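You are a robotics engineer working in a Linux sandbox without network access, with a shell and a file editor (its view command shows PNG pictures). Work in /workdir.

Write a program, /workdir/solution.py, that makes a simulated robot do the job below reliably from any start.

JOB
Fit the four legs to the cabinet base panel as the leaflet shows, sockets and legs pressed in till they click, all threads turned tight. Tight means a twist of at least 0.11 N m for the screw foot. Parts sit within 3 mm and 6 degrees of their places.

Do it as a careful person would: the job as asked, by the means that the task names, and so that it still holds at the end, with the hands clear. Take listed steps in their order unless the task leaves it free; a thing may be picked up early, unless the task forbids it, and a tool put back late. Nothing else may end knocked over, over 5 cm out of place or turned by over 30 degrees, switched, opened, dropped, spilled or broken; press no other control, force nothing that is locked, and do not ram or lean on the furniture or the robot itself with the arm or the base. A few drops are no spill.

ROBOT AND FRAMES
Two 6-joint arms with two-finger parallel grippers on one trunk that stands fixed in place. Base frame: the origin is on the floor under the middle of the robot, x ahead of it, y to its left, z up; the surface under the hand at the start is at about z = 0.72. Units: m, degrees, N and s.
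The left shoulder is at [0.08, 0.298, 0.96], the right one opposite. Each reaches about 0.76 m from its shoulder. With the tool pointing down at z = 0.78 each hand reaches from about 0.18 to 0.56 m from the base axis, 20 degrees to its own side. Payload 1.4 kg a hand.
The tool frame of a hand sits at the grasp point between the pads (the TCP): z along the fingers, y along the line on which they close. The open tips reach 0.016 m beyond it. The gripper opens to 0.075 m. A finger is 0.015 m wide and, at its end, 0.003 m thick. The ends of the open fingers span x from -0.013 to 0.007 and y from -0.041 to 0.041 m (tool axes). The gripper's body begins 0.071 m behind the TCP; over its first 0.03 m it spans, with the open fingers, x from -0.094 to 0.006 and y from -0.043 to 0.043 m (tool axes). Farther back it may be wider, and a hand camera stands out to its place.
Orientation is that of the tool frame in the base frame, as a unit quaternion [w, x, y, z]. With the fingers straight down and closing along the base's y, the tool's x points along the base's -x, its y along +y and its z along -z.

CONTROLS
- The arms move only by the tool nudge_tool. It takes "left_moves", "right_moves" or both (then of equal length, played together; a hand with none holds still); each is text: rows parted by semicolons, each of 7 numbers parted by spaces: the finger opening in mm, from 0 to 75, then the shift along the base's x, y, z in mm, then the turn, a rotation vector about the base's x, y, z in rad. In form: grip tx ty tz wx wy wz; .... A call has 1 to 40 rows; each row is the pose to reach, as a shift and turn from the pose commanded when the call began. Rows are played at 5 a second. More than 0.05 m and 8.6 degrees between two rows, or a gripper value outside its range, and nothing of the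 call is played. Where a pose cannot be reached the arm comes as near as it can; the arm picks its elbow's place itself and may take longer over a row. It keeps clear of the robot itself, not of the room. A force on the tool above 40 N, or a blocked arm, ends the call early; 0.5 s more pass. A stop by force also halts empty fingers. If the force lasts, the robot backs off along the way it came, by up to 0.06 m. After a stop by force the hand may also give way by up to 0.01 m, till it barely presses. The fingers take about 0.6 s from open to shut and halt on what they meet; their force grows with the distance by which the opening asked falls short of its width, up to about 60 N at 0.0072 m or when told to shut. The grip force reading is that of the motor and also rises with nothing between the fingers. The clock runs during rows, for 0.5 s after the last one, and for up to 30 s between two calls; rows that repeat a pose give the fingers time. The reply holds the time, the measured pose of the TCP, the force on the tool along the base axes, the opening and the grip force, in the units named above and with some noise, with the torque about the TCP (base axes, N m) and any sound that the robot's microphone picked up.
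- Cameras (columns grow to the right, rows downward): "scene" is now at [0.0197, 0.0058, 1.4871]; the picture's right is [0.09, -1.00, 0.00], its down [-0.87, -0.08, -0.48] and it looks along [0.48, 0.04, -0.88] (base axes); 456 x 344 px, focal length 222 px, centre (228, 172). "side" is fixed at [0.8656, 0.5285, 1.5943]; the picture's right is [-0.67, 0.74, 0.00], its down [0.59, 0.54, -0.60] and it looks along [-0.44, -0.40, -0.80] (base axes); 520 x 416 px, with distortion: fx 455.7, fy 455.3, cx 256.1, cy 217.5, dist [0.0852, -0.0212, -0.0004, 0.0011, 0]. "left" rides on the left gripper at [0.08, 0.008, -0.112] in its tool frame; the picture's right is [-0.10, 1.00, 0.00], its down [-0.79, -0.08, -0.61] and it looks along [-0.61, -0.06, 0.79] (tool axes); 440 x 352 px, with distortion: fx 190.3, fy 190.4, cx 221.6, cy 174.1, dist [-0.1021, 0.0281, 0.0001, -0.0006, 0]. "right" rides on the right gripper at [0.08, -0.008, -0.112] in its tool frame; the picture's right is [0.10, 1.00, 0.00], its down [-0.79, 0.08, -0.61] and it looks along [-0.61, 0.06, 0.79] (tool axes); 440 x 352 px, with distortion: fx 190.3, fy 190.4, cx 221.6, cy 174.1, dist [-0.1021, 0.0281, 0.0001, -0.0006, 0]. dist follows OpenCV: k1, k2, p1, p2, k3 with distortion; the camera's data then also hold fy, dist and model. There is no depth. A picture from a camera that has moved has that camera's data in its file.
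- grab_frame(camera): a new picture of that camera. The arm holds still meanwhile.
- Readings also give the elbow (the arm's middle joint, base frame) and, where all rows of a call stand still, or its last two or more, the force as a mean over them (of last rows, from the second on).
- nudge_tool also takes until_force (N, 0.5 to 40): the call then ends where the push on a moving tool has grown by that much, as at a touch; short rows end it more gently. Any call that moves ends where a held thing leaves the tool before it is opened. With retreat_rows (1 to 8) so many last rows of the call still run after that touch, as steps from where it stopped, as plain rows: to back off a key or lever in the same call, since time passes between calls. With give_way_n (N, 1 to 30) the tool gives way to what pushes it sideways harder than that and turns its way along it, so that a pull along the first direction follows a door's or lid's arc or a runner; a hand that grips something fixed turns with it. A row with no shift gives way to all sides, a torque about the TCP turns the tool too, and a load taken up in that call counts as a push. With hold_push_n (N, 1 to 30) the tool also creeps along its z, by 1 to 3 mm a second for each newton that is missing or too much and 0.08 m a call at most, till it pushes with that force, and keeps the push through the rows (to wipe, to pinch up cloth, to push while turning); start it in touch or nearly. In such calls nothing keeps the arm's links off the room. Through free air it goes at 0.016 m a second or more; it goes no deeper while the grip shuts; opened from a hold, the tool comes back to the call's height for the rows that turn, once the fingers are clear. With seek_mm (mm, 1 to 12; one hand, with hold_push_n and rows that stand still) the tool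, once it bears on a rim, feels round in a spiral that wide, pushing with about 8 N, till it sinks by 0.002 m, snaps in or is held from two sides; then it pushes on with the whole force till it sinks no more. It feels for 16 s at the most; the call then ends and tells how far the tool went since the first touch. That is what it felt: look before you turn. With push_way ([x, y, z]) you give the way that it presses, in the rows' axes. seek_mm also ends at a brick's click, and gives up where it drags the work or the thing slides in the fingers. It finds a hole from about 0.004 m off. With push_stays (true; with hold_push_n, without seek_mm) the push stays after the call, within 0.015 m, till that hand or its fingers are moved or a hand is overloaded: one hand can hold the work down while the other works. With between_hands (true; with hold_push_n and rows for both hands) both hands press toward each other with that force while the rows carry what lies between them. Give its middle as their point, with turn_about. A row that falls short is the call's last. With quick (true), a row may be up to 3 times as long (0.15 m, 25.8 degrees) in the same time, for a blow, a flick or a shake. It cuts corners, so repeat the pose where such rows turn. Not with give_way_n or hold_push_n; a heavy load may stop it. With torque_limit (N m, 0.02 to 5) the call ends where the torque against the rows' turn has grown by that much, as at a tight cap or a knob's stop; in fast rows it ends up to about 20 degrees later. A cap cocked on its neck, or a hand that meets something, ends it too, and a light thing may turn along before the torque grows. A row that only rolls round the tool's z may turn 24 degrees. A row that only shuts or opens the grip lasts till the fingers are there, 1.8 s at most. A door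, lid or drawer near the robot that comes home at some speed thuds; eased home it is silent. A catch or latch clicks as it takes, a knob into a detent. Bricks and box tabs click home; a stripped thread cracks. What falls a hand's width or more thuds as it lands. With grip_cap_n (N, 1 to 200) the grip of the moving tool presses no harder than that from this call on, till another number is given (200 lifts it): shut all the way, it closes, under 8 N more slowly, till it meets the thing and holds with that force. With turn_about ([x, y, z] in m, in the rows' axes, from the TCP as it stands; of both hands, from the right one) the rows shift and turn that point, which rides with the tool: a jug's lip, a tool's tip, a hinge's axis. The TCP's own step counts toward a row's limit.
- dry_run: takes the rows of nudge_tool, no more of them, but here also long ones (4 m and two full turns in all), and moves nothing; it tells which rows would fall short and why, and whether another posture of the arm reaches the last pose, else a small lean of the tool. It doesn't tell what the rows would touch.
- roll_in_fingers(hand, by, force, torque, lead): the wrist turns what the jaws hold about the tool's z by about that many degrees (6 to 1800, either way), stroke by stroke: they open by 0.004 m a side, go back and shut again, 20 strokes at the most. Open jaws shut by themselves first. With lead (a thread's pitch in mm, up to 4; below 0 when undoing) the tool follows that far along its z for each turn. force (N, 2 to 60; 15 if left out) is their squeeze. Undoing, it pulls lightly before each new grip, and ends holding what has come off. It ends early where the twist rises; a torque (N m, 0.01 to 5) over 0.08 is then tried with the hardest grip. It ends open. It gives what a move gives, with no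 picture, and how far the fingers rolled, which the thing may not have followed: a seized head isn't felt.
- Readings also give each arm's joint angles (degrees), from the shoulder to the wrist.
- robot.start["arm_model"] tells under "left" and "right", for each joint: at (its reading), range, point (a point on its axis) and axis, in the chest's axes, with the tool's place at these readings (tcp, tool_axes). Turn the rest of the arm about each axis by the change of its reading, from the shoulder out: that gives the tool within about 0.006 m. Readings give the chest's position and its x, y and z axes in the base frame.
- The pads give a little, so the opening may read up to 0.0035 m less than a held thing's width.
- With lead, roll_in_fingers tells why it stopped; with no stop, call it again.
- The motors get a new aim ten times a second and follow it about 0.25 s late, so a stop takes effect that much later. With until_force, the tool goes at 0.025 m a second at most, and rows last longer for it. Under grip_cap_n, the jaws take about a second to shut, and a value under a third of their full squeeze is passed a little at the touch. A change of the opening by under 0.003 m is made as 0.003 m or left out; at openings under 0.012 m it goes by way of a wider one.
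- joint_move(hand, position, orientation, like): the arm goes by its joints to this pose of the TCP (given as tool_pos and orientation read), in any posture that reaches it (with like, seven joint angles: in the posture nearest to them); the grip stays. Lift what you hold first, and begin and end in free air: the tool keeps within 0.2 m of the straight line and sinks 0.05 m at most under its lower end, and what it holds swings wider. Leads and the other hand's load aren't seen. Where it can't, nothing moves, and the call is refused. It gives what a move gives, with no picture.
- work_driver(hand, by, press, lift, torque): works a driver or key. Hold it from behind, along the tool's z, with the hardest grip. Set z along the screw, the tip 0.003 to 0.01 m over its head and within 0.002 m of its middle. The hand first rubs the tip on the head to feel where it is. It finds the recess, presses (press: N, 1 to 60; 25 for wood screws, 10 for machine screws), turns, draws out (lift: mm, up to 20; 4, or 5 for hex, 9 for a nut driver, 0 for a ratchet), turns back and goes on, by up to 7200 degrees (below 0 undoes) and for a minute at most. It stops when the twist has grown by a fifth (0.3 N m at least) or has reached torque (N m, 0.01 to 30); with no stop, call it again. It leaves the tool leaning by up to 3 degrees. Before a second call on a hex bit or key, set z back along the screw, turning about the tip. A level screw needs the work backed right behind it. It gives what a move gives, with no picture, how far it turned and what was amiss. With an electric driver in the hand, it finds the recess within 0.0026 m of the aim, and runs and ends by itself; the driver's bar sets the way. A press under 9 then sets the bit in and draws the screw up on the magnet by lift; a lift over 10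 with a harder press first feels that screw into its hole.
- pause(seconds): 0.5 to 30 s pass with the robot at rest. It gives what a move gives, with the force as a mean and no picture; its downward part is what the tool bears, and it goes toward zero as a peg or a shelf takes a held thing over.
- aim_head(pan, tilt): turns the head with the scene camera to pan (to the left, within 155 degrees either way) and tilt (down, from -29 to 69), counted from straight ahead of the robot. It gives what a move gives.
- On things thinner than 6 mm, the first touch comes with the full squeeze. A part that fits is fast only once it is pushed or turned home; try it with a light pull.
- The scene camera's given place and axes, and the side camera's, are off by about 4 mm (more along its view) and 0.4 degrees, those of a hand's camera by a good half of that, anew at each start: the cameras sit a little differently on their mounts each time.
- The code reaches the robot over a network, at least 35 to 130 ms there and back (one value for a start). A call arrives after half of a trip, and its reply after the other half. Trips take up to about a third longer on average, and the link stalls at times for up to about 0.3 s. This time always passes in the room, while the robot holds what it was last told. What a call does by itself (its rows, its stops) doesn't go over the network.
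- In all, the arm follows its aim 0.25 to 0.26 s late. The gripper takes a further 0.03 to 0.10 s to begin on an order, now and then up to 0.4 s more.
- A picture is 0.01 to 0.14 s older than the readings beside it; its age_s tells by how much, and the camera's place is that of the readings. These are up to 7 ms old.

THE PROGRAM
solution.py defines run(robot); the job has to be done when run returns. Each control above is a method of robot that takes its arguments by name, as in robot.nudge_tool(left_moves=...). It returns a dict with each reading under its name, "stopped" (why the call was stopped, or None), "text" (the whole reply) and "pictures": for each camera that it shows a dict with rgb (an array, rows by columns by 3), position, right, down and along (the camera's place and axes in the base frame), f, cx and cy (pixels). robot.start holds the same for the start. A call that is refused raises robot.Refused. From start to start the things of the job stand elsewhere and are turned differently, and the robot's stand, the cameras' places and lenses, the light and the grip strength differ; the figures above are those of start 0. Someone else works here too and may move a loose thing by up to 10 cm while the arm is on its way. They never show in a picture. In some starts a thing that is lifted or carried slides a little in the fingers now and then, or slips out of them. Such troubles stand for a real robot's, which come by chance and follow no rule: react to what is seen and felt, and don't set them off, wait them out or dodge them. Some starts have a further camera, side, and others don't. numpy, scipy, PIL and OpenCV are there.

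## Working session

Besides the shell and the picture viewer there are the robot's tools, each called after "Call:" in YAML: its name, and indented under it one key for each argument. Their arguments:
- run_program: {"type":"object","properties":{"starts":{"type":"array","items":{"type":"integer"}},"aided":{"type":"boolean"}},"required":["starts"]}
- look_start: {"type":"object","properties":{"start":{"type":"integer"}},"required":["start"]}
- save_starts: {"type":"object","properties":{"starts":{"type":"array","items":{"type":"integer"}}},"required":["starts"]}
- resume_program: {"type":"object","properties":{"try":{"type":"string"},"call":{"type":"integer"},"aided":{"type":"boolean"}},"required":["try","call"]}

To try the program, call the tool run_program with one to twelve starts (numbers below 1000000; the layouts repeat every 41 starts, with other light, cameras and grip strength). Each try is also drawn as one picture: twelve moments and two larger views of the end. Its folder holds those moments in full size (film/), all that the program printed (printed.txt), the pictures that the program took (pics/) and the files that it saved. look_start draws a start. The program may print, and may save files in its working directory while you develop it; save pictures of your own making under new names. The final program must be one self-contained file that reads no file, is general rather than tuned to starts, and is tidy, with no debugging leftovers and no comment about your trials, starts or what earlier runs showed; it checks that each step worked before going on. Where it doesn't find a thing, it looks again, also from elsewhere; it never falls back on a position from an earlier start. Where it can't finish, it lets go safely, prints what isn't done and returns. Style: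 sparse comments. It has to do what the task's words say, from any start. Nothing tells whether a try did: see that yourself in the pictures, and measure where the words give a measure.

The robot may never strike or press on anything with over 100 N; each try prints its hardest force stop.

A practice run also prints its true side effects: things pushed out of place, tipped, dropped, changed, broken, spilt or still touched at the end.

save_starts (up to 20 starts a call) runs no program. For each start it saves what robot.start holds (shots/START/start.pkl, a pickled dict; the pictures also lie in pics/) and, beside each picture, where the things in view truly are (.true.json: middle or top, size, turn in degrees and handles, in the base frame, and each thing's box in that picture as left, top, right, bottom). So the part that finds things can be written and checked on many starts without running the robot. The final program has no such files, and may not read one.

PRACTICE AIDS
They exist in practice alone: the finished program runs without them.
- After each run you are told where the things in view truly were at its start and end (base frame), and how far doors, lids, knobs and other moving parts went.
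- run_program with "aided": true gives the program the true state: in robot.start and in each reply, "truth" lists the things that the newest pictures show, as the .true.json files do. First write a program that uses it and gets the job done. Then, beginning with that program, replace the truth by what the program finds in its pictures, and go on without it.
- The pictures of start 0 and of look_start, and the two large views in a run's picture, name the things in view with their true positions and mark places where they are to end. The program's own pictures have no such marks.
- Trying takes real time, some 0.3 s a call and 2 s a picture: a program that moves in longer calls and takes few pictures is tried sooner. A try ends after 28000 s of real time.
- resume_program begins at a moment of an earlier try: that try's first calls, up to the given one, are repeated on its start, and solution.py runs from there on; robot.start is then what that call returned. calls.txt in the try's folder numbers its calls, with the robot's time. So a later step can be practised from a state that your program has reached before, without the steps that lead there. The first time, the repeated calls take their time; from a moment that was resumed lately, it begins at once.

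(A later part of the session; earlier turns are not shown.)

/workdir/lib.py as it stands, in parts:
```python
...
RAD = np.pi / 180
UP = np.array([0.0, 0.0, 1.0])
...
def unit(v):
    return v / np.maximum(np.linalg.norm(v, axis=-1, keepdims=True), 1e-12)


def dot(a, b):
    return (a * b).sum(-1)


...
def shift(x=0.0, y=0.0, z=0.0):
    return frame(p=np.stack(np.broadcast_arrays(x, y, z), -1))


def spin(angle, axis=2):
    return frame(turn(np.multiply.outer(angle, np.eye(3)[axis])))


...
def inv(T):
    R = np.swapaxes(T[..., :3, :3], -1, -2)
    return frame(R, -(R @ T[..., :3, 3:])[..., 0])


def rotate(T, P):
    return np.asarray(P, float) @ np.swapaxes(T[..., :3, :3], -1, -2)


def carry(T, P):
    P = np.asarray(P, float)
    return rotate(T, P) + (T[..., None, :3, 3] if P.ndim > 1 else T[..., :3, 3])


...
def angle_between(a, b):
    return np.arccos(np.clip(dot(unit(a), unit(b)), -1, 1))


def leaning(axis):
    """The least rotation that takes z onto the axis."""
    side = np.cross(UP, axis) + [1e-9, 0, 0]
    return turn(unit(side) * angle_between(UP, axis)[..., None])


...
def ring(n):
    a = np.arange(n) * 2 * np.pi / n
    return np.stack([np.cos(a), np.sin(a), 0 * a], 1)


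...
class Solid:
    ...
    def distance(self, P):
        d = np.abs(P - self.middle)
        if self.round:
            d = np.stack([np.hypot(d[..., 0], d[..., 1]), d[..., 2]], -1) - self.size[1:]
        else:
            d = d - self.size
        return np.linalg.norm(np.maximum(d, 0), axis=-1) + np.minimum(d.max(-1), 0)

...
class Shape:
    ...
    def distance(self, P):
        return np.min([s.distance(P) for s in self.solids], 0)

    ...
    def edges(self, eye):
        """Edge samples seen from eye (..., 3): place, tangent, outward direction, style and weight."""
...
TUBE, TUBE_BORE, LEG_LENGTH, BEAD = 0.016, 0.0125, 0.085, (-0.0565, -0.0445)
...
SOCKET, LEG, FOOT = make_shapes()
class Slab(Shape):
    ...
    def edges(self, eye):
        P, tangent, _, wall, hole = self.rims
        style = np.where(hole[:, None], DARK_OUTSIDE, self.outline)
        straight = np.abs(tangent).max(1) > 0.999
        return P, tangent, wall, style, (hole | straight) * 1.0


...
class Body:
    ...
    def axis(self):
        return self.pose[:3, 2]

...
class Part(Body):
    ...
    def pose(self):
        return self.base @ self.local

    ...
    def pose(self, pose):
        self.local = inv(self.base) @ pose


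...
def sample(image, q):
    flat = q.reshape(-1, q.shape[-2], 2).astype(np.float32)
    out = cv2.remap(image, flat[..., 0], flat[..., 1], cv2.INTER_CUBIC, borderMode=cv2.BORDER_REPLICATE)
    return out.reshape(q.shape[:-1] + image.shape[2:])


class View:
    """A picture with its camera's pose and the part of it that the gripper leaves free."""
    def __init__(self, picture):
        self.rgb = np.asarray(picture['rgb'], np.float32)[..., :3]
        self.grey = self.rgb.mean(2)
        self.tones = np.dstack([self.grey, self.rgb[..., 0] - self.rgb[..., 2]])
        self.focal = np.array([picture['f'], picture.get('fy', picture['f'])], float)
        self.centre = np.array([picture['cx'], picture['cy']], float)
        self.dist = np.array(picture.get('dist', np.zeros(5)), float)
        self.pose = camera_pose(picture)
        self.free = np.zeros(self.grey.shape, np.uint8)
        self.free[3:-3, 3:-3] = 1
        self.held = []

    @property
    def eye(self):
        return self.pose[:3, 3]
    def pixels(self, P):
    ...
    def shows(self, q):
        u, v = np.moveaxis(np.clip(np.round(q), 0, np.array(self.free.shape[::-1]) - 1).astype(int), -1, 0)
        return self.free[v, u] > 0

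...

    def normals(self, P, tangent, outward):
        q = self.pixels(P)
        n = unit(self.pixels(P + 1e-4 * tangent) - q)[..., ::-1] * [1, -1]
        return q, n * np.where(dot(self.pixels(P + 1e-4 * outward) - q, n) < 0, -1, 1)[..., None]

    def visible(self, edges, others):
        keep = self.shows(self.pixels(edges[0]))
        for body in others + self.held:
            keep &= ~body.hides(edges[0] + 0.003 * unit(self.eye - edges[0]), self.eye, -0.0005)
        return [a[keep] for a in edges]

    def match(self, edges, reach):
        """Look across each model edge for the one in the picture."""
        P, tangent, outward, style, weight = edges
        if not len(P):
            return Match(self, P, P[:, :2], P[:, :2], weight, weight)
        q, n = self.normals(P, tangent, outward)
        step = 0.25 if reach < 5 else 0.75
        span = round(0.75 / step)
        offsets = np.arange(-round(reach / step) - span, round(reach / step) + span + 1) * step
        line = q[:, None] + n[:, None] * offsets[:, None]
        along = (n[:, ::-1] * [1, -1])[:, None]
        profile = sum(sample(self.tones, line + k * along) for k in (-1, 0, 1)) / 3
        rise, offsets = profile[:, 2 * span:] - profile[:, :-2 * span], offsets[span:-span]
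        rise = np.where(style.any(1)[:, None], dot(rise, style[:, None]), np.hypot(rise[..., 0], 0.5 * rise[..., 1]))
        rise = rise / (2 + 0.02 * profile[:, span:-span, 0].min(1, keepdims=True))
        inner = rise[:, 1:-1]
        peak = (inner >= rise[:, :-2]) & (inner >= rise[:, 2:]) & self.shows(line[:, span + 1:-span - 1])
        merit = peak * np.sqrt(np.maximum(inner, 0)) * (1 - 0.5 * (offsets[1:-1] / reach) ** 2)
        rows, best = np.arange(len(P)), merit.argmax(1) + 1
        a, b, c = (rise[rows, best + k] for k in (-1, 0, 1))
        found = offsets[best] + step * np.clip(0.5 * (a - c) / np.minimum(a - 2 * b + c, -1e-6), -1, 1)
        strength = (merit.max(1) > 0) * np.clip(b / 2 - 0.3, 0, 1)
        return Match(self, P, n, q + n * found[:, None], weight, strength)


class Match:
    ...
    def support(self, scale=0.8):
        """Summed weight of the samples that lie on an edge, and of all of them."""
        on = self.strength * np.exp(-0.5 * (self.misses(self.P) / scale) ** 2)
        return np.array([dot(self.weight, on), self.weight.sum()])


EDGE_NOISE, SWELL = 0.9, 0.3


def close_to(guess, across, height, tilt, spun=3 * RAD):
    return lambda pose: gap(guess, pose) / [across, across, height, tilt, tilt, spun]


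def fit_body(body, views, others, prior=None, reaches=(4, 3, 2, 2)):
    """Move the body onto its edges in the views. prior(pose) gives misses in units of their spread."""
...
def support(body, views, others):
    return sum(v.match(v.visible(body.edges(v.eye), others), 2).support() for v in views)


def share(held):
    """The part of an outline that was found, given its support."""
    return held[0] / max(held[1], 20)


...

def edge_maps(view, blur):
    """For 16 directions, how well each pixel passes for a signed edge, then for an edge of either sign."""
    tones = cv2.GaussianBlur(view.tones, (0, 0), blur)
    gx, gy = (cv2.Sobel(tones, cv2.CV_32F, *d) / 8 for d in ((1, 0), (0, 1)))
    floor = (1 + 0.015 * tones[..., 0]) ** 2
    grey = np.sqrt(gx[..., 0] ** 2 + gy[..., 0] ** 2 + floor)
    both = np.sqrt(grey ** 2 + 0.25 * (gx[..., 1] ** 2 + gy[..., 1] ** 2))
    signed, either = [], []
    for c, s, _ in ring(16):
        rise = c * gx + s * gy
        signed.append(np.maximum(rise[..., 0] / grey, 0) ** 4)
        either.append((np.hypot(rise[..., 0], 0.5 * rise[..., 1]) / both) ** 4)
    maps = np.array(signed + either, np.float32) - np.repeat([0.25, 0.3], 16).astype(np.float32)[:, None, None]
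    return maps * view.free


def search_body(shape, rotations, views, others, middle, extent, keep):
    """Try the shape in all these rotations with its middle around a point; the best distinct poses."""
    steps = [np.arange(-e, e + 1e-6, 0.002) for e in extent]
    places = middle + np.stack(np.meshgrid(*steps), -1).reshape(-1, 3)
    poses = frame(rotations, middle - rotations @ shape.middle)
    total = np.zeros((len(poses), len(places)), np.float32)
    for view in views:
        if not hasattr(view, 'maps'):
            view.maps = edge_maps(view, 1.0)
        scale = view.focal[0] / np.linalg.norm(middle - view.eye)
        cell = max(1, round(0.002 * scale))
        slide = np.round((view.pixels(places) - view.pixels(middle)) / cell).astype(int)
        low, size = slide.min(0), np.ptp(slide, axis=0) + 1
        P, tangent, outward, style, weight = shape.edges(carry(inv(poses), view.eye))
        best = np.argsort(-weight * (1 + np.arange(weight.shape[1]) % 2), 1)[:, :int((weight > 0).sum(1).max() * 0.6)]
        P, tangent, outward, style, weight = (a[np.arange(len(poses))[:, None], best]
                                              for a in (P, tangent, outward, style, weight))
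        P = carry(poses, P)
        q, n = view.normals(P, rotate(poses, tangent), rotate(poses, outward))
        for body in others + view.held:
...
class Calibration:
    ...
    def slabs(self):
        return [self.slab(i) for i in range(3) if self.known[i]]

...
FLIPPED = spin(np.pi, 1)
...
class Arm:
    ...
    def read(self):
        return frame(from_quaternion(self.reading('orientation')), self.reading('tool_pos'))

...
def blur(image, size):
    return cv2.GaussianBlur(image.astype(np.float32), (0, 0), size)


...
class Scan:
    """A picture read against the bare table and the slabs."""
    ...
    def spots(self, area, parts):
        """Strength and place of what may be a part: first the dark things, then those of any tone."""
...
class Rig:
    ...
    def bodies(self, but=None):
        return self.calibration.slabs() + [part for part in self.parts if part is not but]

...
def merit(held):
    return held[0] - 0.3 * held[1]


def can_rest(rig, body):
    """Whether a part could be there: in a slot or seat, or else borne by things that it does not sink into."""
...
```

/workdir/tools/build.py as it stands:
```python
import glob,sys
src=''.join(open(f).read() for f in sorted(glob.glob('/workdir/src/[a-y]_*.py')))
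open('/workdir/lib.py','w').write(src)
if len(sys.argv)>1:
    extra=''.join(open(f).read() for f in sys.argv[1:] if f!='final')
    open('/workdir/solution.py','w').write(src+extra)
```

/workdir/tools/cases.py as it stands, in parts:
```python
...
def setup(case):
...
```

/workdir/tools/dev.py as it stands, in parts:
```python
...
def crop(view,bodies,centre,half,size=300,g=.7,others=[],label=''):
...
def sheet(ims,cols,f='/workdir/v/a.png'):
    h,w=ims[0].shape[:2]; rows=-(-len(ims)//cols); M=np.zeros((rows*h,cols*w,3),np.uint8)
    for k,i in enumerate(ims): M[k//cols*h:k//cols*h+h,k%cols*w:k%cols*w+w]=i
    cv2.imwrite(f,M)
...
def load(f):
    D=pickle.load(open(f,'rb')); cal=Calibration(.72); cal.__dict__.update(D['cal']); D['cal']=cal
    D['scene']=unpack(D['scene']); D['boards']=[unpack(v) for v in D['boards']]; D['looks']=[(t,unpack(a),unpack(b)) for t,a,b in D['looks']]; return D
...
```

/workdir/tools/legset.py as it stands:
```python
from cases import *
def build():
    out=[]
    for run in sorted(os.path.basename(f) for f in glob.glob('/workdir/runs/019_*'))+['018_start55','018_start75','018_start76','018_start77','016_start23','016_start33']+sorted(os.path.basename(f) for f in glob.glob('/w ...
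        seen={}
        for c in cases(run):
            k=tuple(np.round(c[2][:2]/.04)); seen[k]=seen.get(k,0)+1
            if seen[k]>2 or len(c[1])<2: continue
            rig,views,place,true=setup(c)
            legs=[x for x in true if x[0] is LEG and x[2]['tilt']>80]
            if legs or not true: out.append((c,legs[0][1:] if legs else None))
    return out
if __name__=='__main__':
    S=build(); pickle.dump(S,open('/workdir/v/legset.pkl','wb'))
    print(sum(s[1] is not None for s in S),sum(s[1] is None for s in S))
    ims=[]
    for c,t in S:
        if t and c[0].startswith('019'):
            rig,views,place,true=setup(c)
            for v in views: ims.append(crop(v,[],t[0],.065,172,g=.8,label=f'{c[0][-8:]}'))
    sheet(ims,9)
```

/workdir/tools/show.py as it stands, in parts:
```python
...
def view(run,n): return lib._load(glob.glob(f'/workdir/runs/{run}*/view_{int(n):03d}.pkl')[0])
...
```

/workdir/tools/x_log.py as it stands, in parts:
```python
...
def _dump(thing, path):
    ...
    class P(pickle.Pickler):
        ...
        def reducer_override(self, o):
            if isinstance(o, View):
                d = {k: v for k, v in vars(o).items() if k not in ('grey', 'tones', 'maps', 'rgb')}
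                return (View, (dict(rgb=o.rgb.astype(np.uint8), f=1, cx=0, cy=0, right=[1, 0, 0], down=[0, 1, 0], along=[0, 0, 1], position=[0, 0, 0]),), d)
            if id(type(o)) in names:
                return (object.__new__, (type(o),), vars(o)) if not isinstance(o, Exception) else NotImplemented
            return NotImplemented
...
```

View /workdir/v/a.png

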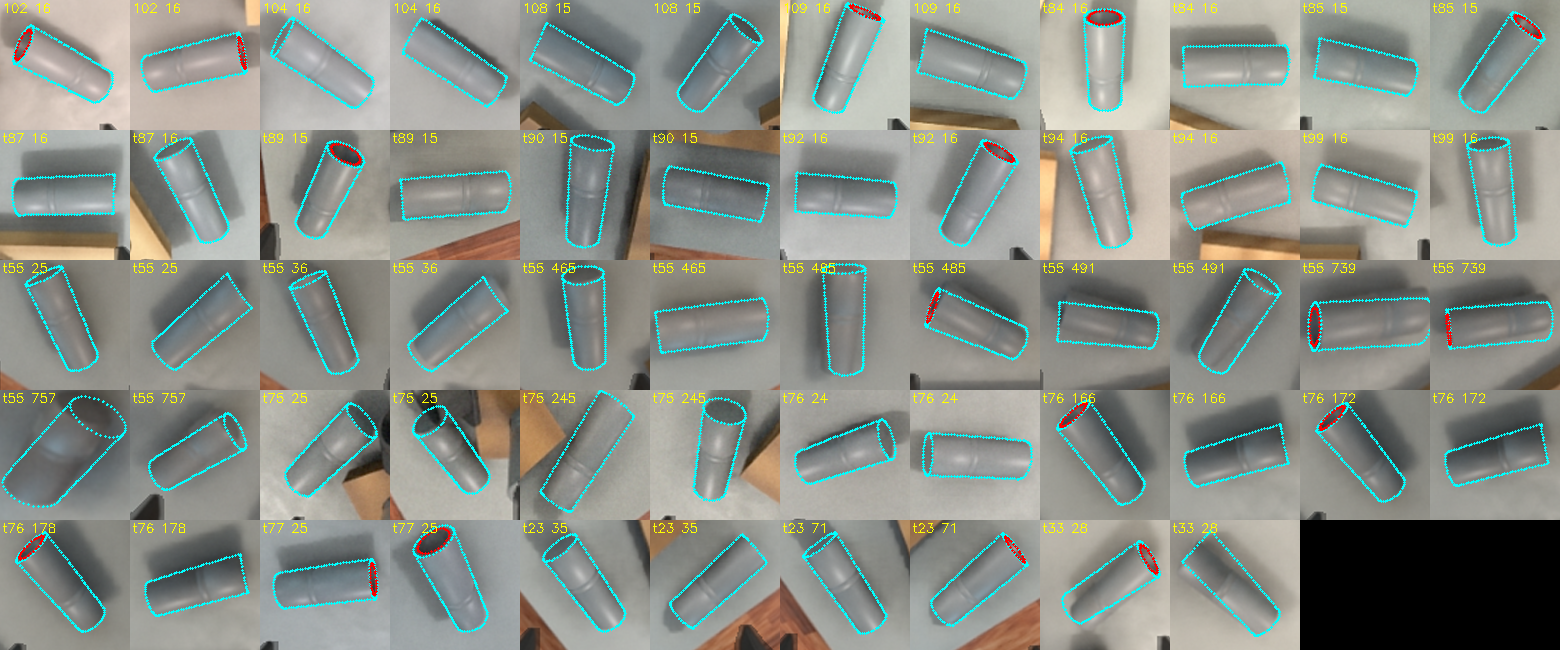

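```bash
cd /workdir/tools; cat > t30.py <<'E'
from legset import *
S=pickle.load(open('/workdir/v/legset.pkl','rb')); TR=pickle.load(open('/workdir/v/legtrue.pkl','rb'))
def level_legs(rig,views,place):
    others,found=rig.bodies(),[]
    for step in np.mgrid[-1:2,-1:2,:1].reshape(3,-1).T:
        middle=place*[1,1,0]+0.044*step
        middle[2]=TUBE+max([rig.calibration.table]+[s.pose[2,3] for s in rig.calibration.slabs() if s.distance(middle+(s.pose[2,3]-.002)*UP)<0])
        found+=search_body(LEG,leaning(ring(72)),views,others,middle,(0.022,0.022,0),2)
    return found
def f(s):
    c,t=s; rig,views,place,true=setup(c); others=rig.bodies()
    dark,odd=Scan(views[0],rig.calibration).spots(rig.area,rig.parts)
    place=next((spot for _,spot in dark+odd if np.linalg.norm(spot-place)<0.04),place)
    t0=time.process_time(); L=level_legs(rig,views[:2],place); t1=time.process_time()
    return [b.pose for b in L],t1-t0
if __name__=='__main__':
    from multiprocessing import Pool
    R=Pool(2).map(f,S)
    pickle.dump([r[0] for r in R],open('/workdir/v/legcand.pkl','wb'))
    print('time',np.mean([r[1] for r in R]))
    for (c,t),(L,_) in zip(S,R):
        if t:
            b=Body(LEG,TR[c[0],c[1][0]]); d=[(np.linalg.norm(Body(LEG,T).middle-b.middle)*1000,angle_between(T[:3,2],b.axis)/RAD) for T in L]
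            print(c[0][-3:],c[1][0],np.round(min(d)),end='; ')
E
time OMP_NUM_THREADS=1 python3 t30.py
```

```text
time 0.4071373399690722
102 16 [2. 1.]; 104 16 [  1. 180.]; 108 15 [2. 3.]; 109 16 [  2. 178.]; t84 16 [5. 1.]; t85 15 [4. 1.]; t87 16 [  1. 176.]; t89 15 [  1. 176.]; t90 15 [4. 2.]; t92 16 [5. 1.]; t94 16 [5. 4.]; t99 16 [3. 2.]; t55 25 [  6. 179.]; t55 36 [9. 3.]; t55 465 [  2. 178.]; t55 485 [2. 8.]; t55 491 [  2. 175.]; t55 739 [ 3. 16.]; t55 757 [  1. 163.]; t75 25 [8. 6.]; t75 245 [2. 1.]; t76 24 [2. 1.]; t76 166 [  8. 169.]; t76 172 [  7. 174.]; t76 178 [ 7. 11.]; t77 25 [2. 4.]; t23 35 [  1. 179.]; t23 71 [ 39. 174.]; t33 28 [ 3. 12.]; 
real	0m40.738s
user	1m12.695s
sys	0m3.021s
```

```bash
cd /workdir/tools; cat > t31.py <<'E'
from legset import *
import lib
S=pickle.load(open('/workdir/v/legset.pkl','rb')); TR=pickle.load(open('/workdir/v/legtrue.pkl','rb'))
def overhead(view,middle,half=0.14):
    steps=np.arange(-half,half,0.001)
    q=view.pixels(middle+np.stack(np.meshgrid(steps,-steps,0),-1)[:,:,0])
    x,y,z=(view.eye-middle)/0.001
    v=View(dict(rgb=sample(view.rgb,q),f=z,cx=half/0.001+x,cy=half/0.001-y,right=[1,0,0],down=[0,-1,0],along=-UP,position=view.eye))
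    v.free,v.held=view.shows(q).astype(np.uint8),view.held
    return v
def maps(view,blur_,a,b,chroma,hp,power,bias):
    tones=cv2.GaussianBlur(view.tones,(0,0),blur_); coarse=cv2.GaussianBlur(view.tones,(0,0),3.5)
    g=np.array([cv2.Sobel(tones,cv2.CV_32F,*d)/8 for d in((1,0),(0,1))])*np.float32([1,chroma])
    gc=np.array([cv2.Sobel(coarse,cv2.CV_32F,*d)/8 for d in((1,0),(0,1))])*np.float32([1,chroma])
    both=np.sqrt((g**2).sum((0,3))+hp*(gc**2).sum((0,3))+(a+b*tones[...,0])**2)
    signed,either=[],[]
    for c,s,_ in ring(16):
        rise=c*g[0]+s*g[1]
        signed.append(np.maximum(rise[...,0]/both,0)**power); either.append((np.hypot(rise[...,0],rise[...,1])/both)**power)
    return (np.array(signed+either,np.float32)-bias)*view.free
def level_legs(rig,views,place):
    others,found=rig.bodies(),[]
    for step in np.mgrid[-1:2,-1:2,:1].reshape(3,-1).T:
        middle=place*[1,1,0]+0.044*step
        middle[2]=TUBE+rig.calibration.table
        found+=search_body(LEG,leaning(ring(72)),views,others,middle,(0.022,0.022,0),1)
    return found
VAR=[(1,1,.015,.5,0,4,.3),(1,.5,.005,1,0,4,.3),(1,.5,.005,1,1,4,.15),(1,.3,.003,1,1,4,.15),(1,.3,.003,1,2,2,.2),(1.3,.3,.003,1.5,1,4,.15),(1,.3,.003,1.5,1,6,.1),(1,.5,.005,1.5,2,4,.1)]
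def f(s):
    c,t=s; rig,views,place,true=setup(c); others=rig.bodies()
    dark,odd=Scan(views[0],rig.calibration).spots(rig.area,rig.parts)
    place=next((spot for _,spot in dark+odd if np.linalg.norm(spot-place)<0.04),place)
    flat=[overhead(v,place) for v in views[:2]]; b=Body(LEG,TR[c[0],c[1][0]]); out=[]
    for var in VAR:
        for v in flat: v.maps=maps(v,*var)
        L=level_legs(rig,flat,place)
        d=min((np.linalg.norm(x.middle-b.middle)*1000,np.arccos(abs(x.axis@b.axis))/RAD) for x in L); out.append(d)
    return out
if __name__=='__main__':
    from multiprocessing import Pool
    P=[s for s in S if s[1]]
    R=np.array(Pool(2).map(f,P)); E=R[...,0]+R[...,1]*.75
    for k,var in enumerate(VAR): print(var,'mean',E[:,k].clip(0,15).mean().round(2),[(s[0][0][-3:],s[0][1][0],int(e)) for s,e in zip(P,E[:,k]) if e>6])
E
time OMP_NUM_THREADS=1 python3 t31.py
```

```text
(1, 1, 0.015, 0.5, 0, 4, 0.3) mean 6.21 [('t84', 16, 9), ('t94', 16, 6), ('t55', 36, 7), ('t55', 485, 9), ('t55', 491, 12), ('t55', 739, 7), ('t75', 25, 24), ('t76', 24, 7), ('t76', 166, 16), ('t76', 172, 8), ('t76', 178, 9), ('t23', 71, 40), ('t33', 28, 10)]
(1, 0.5, 0.005, 1, 0, 4, 0.3) mean 5.36 [('t84', 16, 9), ('t55', 25, 6), ('t55', 36, 8), ('t55', 491, 12), ('t55', 739, 7), ('t75', 25, 24), ('t76', 166, 8), ('t76', 172, 8), ('t76', 178, 9), ('t33', 28, 11)]
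(1, 0.5, 0.005, 1, 1, 4, 0.15) mean 3.92 [('t55', 36, 7), ('t55', 485, 10), ('t55', 491, 12), ('t55', 739, 7), ('t55', 757, 9), ('t75', 25, 9)]
(1, 0.3, 0.003, 1, 1, 4, 0.15) mean 3.92 [('t55', 36, 7), ('t55', 485, 10), ('t55', 491, 12), ('t55', 739, 7), ('t55', 757, 9), ('t75', 25, 9)]
(1, 0.3, 0.003, 1, 2, 2, 0.2) mean 3.93 [('t55', 36, 7), ('t55', 485, 10), ('t55', 491, 12), ('t55', 739, 7), ('t55', 757, 9), ('t75', 25, 9)]
(1.3, 0.3, 0.003, 1.5, 1, 4, 0.15) mean 3.9 [('t55', 36, 7), ('t55', 485, 10), ('t55', 491, 12), ('t55', 739, 7), ('t55', 757, 9), ('t75', 25, 9)]
(1, 0.3, 0.003, 1.5, 1, 6, 0.1) mean 4.13 [('t55', 36, 7), ('t55', 485, 10), ('t55', 491, 12), ('t55', 739, 7), ('t55', 757, 9), ('t75', 25, 9), ('t76', 24, 7)]
(1, 0.5, 0.005, 1.5, 2, 4, 0.1) mean 3.94 [('t55', 36, 7), ('t55', 485, 10), ('t55', 491, 12), ('t55', 739, 7), ('t55', 757, 9), ('t75', 25, 9)]
real	0m46.250s
user	1m21.385s
sys	0m1.029s
```

```bash
cd /workdir; python3 - <<'E'
import re
p='src/c_view.py'; s=open(p).read()
s=s.replace('''    def normals(self, P, tangent, outward):''','''    def from_above(self, middle):
        """The view redrawn around a point as if its camera looked straight down, a millimetre to the pixel."""
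        steps = np.arange(-140, 140) / 1000
        q = self.pixels(middle + np.stack(np.meshgrid(steps, -steps, 0), -1)[:, :, 0])
        x, y, z = 1000 * (self.eye - middle)
        view = View(dict(rgb=sample(self.rgb, q), f=z, cx=140 + x, cy=140 - y,
                         position=self.eye, right=[1, 0, 0], down=[0, -1, 0], along=-UP))
        view.free, view.held = self.shows(q), self.held
        return view

    def normals(self, P, tangent, outward):''')
a=s.index('def edge_maps'); b=s.index('def search_body')
s=s[:a]+'''def edge_maps(view):
    """For 16 directions, how well each pixel passes for a sharp signed edge, then for one of either sign."""
    fine, coarse = (np.array(np.gradient(cv2.GaussianBlur(view.tones, (0, 0), size), axis=(1, 0))) for size in (1.1, 3.5))
    slope = np.sqrt((fine ** 2 + coarse ** 2).sum((0, 3)) + (0.4 + 0.004 * view.grey) ** 2)
    rise = np.tensordot(ring(16)[:, :2], fine, 1) / slope[..., None]
    maps = np.vstack([np.maximum(rise[..., 0], 0), np.linalg.norm(rise, axis=-1)]) ** 4 - 0.15
    return (maps * view.free).astype(np.float32)


'''+s[b:]
s=s.replace('''        if not hasattr(view, 'maps'):
            view.maps = edge_maps(view, 1.0)
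        scale = view.focal[0] / np.linalg.norm(middle - view.eye)
        cell = max(1, round(0.002 * scale))
''','''        if not hasattr(view, 'maps'):
            view.maps = edge_maps(view)
        cell = 2
''')
s=s.replace('''        rise = np.where(style.any(1)[:, None], dot(rise, style[:, None]), np.hypot(rise[..., 0], 0.5 * rise[..., 1]))
        rise = rise / (2 + 0.02 * profile[:, span:-span, 0].min(1, keepdims=True))
''','''        grey = profile[:, span:-span, 0].min(1, keepdims=True)
        rise = np.where(style.any(1)[:, None], dot(rise, style[:, None]) / (2 + 0.02 * grey),
                        np.hypot(rise[..., 0], TUNE[0] * rise[..., 1]) / (TUNE[1] + TUNE[2] * grey + TUNE[3] * self.grain))
''')
s=s.replace('''        self.held = []

''','''        self.held = []
        self.grain = np.median(np.abs(np.diff(cv2.blur(self.grey, (1, 3)), axis=1)))

''',1)
s=s.replace("EDGE_NOISE, SWELL = 0.9, 0.3","EDGE_NOISE, SWELL = 0.9, 0.3\nTUNE = [0.5, 2, 0.02, 0]")
open(p,'w').write(s)
E
python3 tools/build.py; cd tools; sed -i "s/if k not in ('grey', 'tones', 'maps', 'rgb')/if k not in ('grey', 'tones', 'maps', 'rgb', 'grain')/" x_log.py
cat > t32.py <<'E'
from legset import *
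import lib
S=pickle.load(open('/workdir/v/legset.pkl','rb')); TR=pickle.load(open('/workdir/v/legtrue.pkl','rb'))
def level_legs(rig,views,place):
    others,found=rig.bodies(),[]
    for step in np.mgrid[-1:2,-1:2,:1].reshape(3,-1).T:
        middle=place*[1,1,0]+0.044*step
        middle[2]=TUBE+rig.calibration.table
        found+=search_body(LEG,leaning(ring(72)),views,others,middle,(0.022,0.022,0),1)
    return found
VAR=[(.5,2,.02,0),(1,2,.02,0),(1,1,.01,0),(1,.5,.005,1),(1.5,.5,.005,1),(1,.3,.003,1),(1,0,0,2),(1.5,.5,.01,1)]
def f(s):
    c,t=s; rig,views,place,true=setup(c); others=rig.bodies(); views=views[:2]
    dark,odd=Scan(views[0],rig.calibration).spots(rig.area,rig.parts)
    place=next((spot for _,spot in dark+odd if np.linalg.norm(spot-place)<0.04),place)
    L=level_legs(rig,[v.from_above(place) for v in views],place); out=[]
    for var in VAR:
        lib.TUNE[:]=var; rows=[]
        for x in L:
            x=Body(LEG,x.pose); h=fit_body(x,views,others,close_to(x.pose,.006,.002,4*RAD))
            ok=bool(t) and np.linalg.norm(x.middle-t[0])<.008 and abs(x.axis@TR[c[0],c[1][0]][:3,2])>.97
            rows.append((ok,share(h),merit(h),can_rest(rig,x),x.pose))
        out.append(rows)
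    return out,[v.grain for v in views]
if __name__=='__main__':
    from multiprocessing import Pool
    R=Pool(2).map(f,S); pickle.dump(R,open('/workdir/v/t32.pkl','wb'))
    print('grain',np.percentile([r[1] for r in R],[0,25,50,75,100]))
    for k,var in enumerate(VAR):
        tr=[max([x[1] for x in r[0][k] if x[0]],default=0) for r,s in zip(R,S) if s[1]]
        fp=[max([x[1] for x in r[0][k] if not x[0] and x[3]],default=0) for r,s in zip(R,S) if s[1]]
        fn=[max([x[1] for x in r[0][k] if x[3]],default=0) for r,s in zip(R,S) if not s[1]]
        print(var,'true',np.sort(tr)[:9],np.median(tr).round(2),'margin',np.sort(np.array(tr)-fp)[:6],'neg',np.sort(fn)[-8:])
E
time OMP_NUM_THREADS=1 python3 t32.py
```

```text
grain [0.56 0.78 0.89 1.11 1.78]
(0.5, 2, 0.02, 0) true [0.   0.51 0.53 0.54 0.56 0.56 0.58 0.61 0.62] 0.7 margin [-0.6   0.17  0.19  0.21  0.21  0.21] neg [0.55 0.57 0.6  0.6  0.6  0.61 0.63 0.64]
(1, 2, 0.02, 0) true [0.   0.53 0.55 0.57 0.57 0.58 0.61 0.62 0.62] 0.71 margin [-0.6   0.17  0.2   0.21  0.21  0.22] neg [0.57 0.58 0.59 0.6  0.61 0.61 0.63 0.65]
(1, 1, 0.01, 0) true [0.   0.64 0.66 0.68 0.73 0.74 0.75 0.75 0.76] 0.8 margin [-0.69  0.15  0.16  0.16  0.18  0.19] neg [0.65 0.66 0.66 0.66 0.67 0.68 0.73 0.74]
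(1, 0.5, 0.005, 1) true [0.   0.65 0.68 0.69 0.75 0.76 0.76 0.76 0.77] 0.79 margin [-0.65  0.14  0.14  0.15  0.16  0.17] neg [0.64 0.66 0.67 0.67 0.67 0.68 0.72 0.73]
(1.5, 0.5, 0.005, 1) true [0.   0.67 0.7  0.71 0.77 0.78 0.78 0.78 0.78] 0.81 margin [-0.66  0.12  0.13  0.14  0.15  0.16] neg [0.67 0.67 0.68 0.68 0.7  0.71 0.73 0.74]
(1, 0.3, 0.003, 1) true [0.   0.67 0.7  0.71 0.78 0.78 0.79 0.79 0.79] 0.81 margin [-0.66  0.1   0.11  0.12  0.12  0.14] neg [0.67 0.68 0.69 0.69 0.71 0.73 0.74 0.75]
(1, 0, 0, 2) true [0.   0.66 0.68 0.7  0.75 0.76 0.77 0.77 0.78] 0.78 margin [-0.61  0.11  0.12  0.13  0.13  0.15] neg [0.65 0.67 0.67 0.69 0.69 0.71 0.72 0.74]
(1.5, 0.5, 0.01, 1) true [0.   0.64 0.67 0.69 0.74 0.75 0.75 0.75 0.76] 0.8 margin [-0.64  0.14  0.14  0.17  0.17  0.19] neg [0.64 0.64 0.64 0.65 0.65 0.67 0.72 0.74]
real	2m31.379s
user	4m40.402s
sys	0m2.750s
```

```bash
cd /workdir/tools; cat > t33.py <<'E'
from legset import *
S=pickle.load(open('/workdir/v/legset.pkl','rb')); R=pickle.load(open('/workdir/v/t32.pkl','rb')); k=2
rows=[]
for r,s in zip(R,S):
    x=max([x for x in r[0][k] if x[3] and not x[0]],key=lambda x:x[1],default=None)
    if x: rows.append((x[1],s,x[4]))
ims=[]
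for sh,s,T in sorted(rows,key=lambda r:-r[0])[:18]:
    rig,views,place,true=setup(s[0]); b=Body(LEG,T)
    ims+=[crop(v,[b],b.middle,.07,170,g=.8,label=f'{s[0][0][-3:]} {s[0][1][0]} {sh:.2f} {int(bool(s[1]))}' if i==0 else str(b.middle.round(2))) for i,v in enumerate(views[:2])]
sheet(ims,9)
E
python3 t33.py
```

```text
(no output)
```

View /workdir/v/a.png

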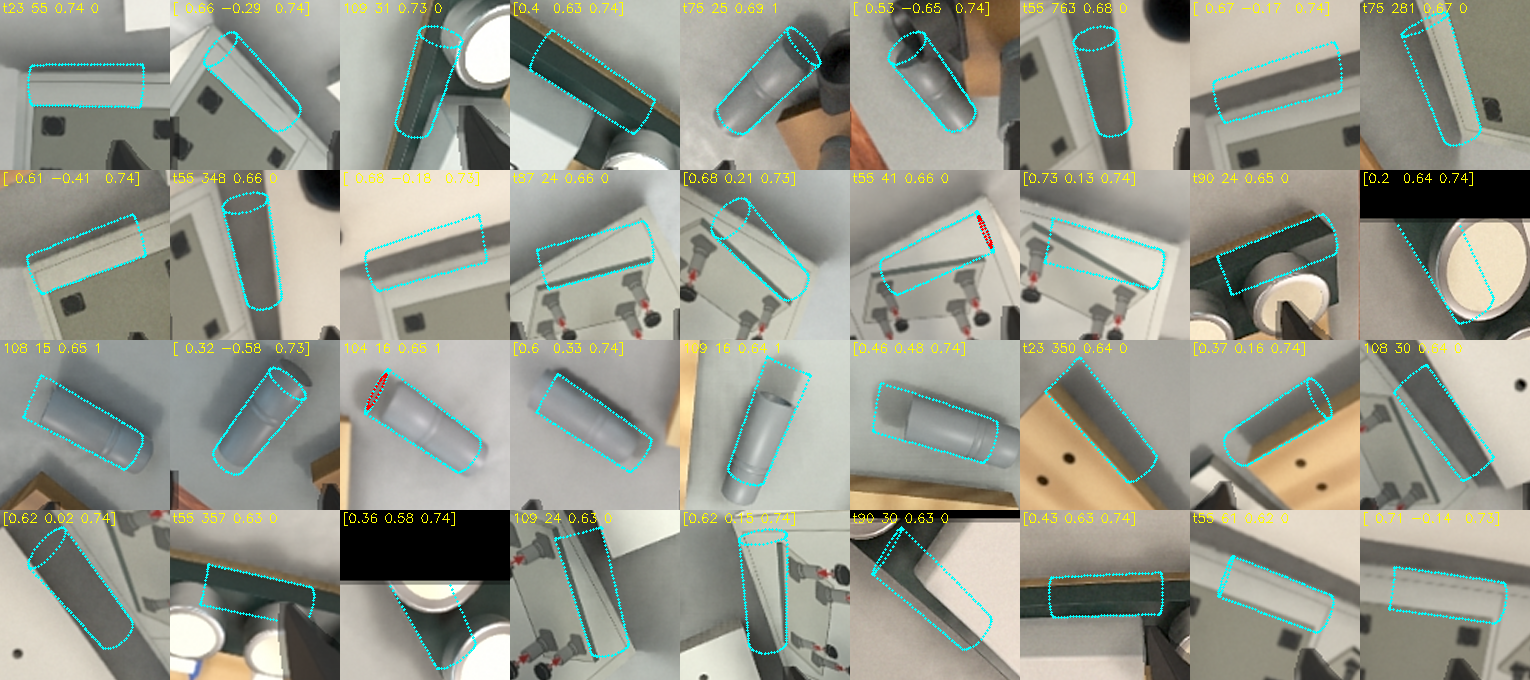

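```bash
cd /workdir/tools; cat > t34.py <<'E'
from legset import *
import lib
lib.TUNE[:]=(1,1,.01,0)
S=pickle.load(open('/workdir/v/legset.pkl','rb')); R=pickle.load(open('/workdir/v/t32.pkl','rb')); k=2
def unwrap(leg,view,z):
    toward = unit(carry(inv(leg.pose), view.eye) * [1, 1, 0])
    P = TUBE * rotate(spin(np.linspace(-0.9, 0.9, 24)), toward) + z[:, None, None] * UP
    q = view.pixels(carry(leg.pose, P))
    return np.log(sample(view.grey, q) + 8),view.shows(q)
def marks(leg,view):
    z=np.arange(-0.0805,-0.004,0.0015); g,ok=unwrap(leg,view,z)
    r=np.abs(np.diff(g.reshape(len(z),4,6).mean(2),2,axis=0)).mean(1); z=z[1:-1]
    d=np.abs(z+0.0505)
    return r[d<0.005].mean(),r[d>0.009].mean()
def sides(leg,views,others):
    out=np.zeros((3,2))
    for v in views:
        e=v.visible(leg.edges(v.eye),others); z=carry(inv(leg.pose),e[0])[:,2]
        for i,sel in enumerate((z>-1e-4,z<-LEG_LENGTH+1e-4,(z<-1e-4)&(z>-LEG_LENGTH+1e-4))):
            out[i]+=v.match([a[sel] for a in e],2).support()
    return out[:,0]/np.maximum(out[:,1],5)
def f(a):
    r,s=a; rig,views,place,true=setup(s[0]); others=rig.bodies(); views=views[:2]; out=[]
    for ok,sh,m,rest,T in r[0][k]:
        if sh>.5:
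            o=[]
            for pose in (T,T@shift(z=-LEG_LENGTH)@FLIPPED):
                b=Body(LEG,pose); M=np.array([marks(b,v) for v in views]); o.append((M[:,0].mean()/(M[:,1].mean()+.002),M[:,0].mean(),sides(b,views,others)))
            o.sort(key=lambda x:-x[0]); out.append((ok,sh,o[0][0],o[1][0],o[0][1],*o[0][2],bool(s[1]),s[0][0][-3:],s[0][1][0]))
    return out
if __name__=='__main__':
    from multiprocessing import Pool
    O=[x for o in Pool(2).map(f,list(zip(R,S))) for x in o]
    fmt=lambda x:' '.join(f'{v:.2f}' if isinstance(v,(float,np.floating)) else str(v) for v in x[1:])
    seen=set()
    print('share ratio flipped bead top bottom flanks')
    for x in sorted([x for x in O if x[0]],key=lambda x:-x[1]):
        if x[-2:] not in seen: seen.add(x[-2:]); print(fmt(x))
    print('false by ratio'); [print(fmt(x)) for x in sorted([x for x in O if not x[0]],key=lambda x:-x[2])[:8]]
    print('false by ends'); [print(fmt(x)) for x in sorted([x for x in O if not x[0]],key=lambda x:-min(x[5:7]))[:8]]
E
OMP_NUM_THREADS=1 python3 t34.py
```

```text
share ratio flipped bead top bottom flanks
0.86 4.60 0.42 0.03 0.79 0.53 0.96 True 104 16
0.86 6.37 0.28 0.04 0.67 0.85 0.89 True t84 16
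0.86 5.22 0.40 0.04 0.75 0.80 0.89 True t33 28
0.86 8.36 0.31 0.07 0.72 0.67 0.93 True t23 35
0.85 2.84 0.66 0.03 0.72 0.87 0.90 True t55 739
0.85 4.50 0.41 0.08 0.76 0.58 0.93 True t90 15
0.84 8.04 0.25 0.06 0.91 0.68 0.88 True 108 15
0.84 8.77 0.23 0.07 0.80 0.44 0.95 True t23 71
0.83 4.11 0.45 0.03 0.73 0.64 0.94 True 102 16
0.83 5.77 0.51 0.09 0.94 0.55 0.89 True t75 245
0.83 6.57 0.32 0.06 0.57 0.71 0.90 True 109 16
0.81 5.22 0.43 0.05 0.73 0.84 0.80 True t89 15
0.80 7.52 0.32 0.06 0.81 0.53 0.88 True t87 16
0.80 3.52 0.50 0.04 0.86 0.55 0.87 True t76 24
0.80 4.40 0.54 0.05 0.79 0.76 0.81 True t92 16
0.79 6.70 0.37 0.05 0.91 0.65 0.82 True t99 16
0.79 3.09 0.60 0.03 0.59 0.80 0.83 True t85 15
0.77 4.80 0.48 0.05 0.77 0.18 0.91 True t77 25
0.76 3.85 0.50 0.04 0.79 0.67 0.78 True t94 16
0.76 2.46 0.43 0.02 0.88 0.57 0.81 True t55 757
0.76 2.42 0.59 0.02 0.80 0.64 0.77 True t55 491
0.75 2.25 0.59 0.02 0.63 0.75 0.80 True t55 485
0.75 7.12 0.34 0.06 0.84 0.59 0.74 True t76 166
0.74 7.07 0.35 0.06 0.81 0.77 0.71 True t76 172
0.73 6.89 0.34 0.06 0.84 0.72 0.68 True t76 178
0.68 3.33 0.46 0.03 0.76 0.59 0.72 True t55 465
0.66 3.68 0.44 0.03 0.73 0.75 0.64 True t55 25
0.64 3.39 0.48 0.03 0.77 0.65 0.63 True t55 36
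false by ratio
0.59 9.15 0.13 0.10 0.66 0.16 0.68 True 102 16
0.62 5.19 0.27 0.10 0.76 0.03 0.00 True t23 35
0.53 4.34 0.21 0.05 0.66 0.08 0.60 True t55 739
0.65 3.55 0.41 0.11 0.56 0.71 0.67 False t90 24
0.58 3.41 0.42 0.07 0.38 0.62 0.61 False t99 24
0.57 3.29 0.17 0.05 0.17 0.30 0.80 True t23 71
0.63 3.17 0.37 0.10 0.37 0.50 0.68 False t55 357
0.53 3.10 0.36 0.11 0.44 0.40 0.59 False t55 363
false by ends
0.66 0.87 0.85 0.05 0.71 0.73 0.63 True t75 25
0.66 0.91 0.75 0.01 0.61 0.85 0.59 False t55 41
0.58 2.03 0.23 0.03 0.63 0.60 0.23 False t23 89
0.64 0.54 0.48 0.03 0.66 0.57 0.66 False t90 24
0.65 3.55 0.41 0.11 0.56 0.71 0.67 False t90 24
0.69 1.34 0.43 0.04 0.51 0.55 0.79 True t75 25
0.67 1.04 0.97 0.02 0.53 0.50 0.74 False t75 281
0.63 0.76 0.63 0.03 0.48 0.59 0.66 False t90 30
```

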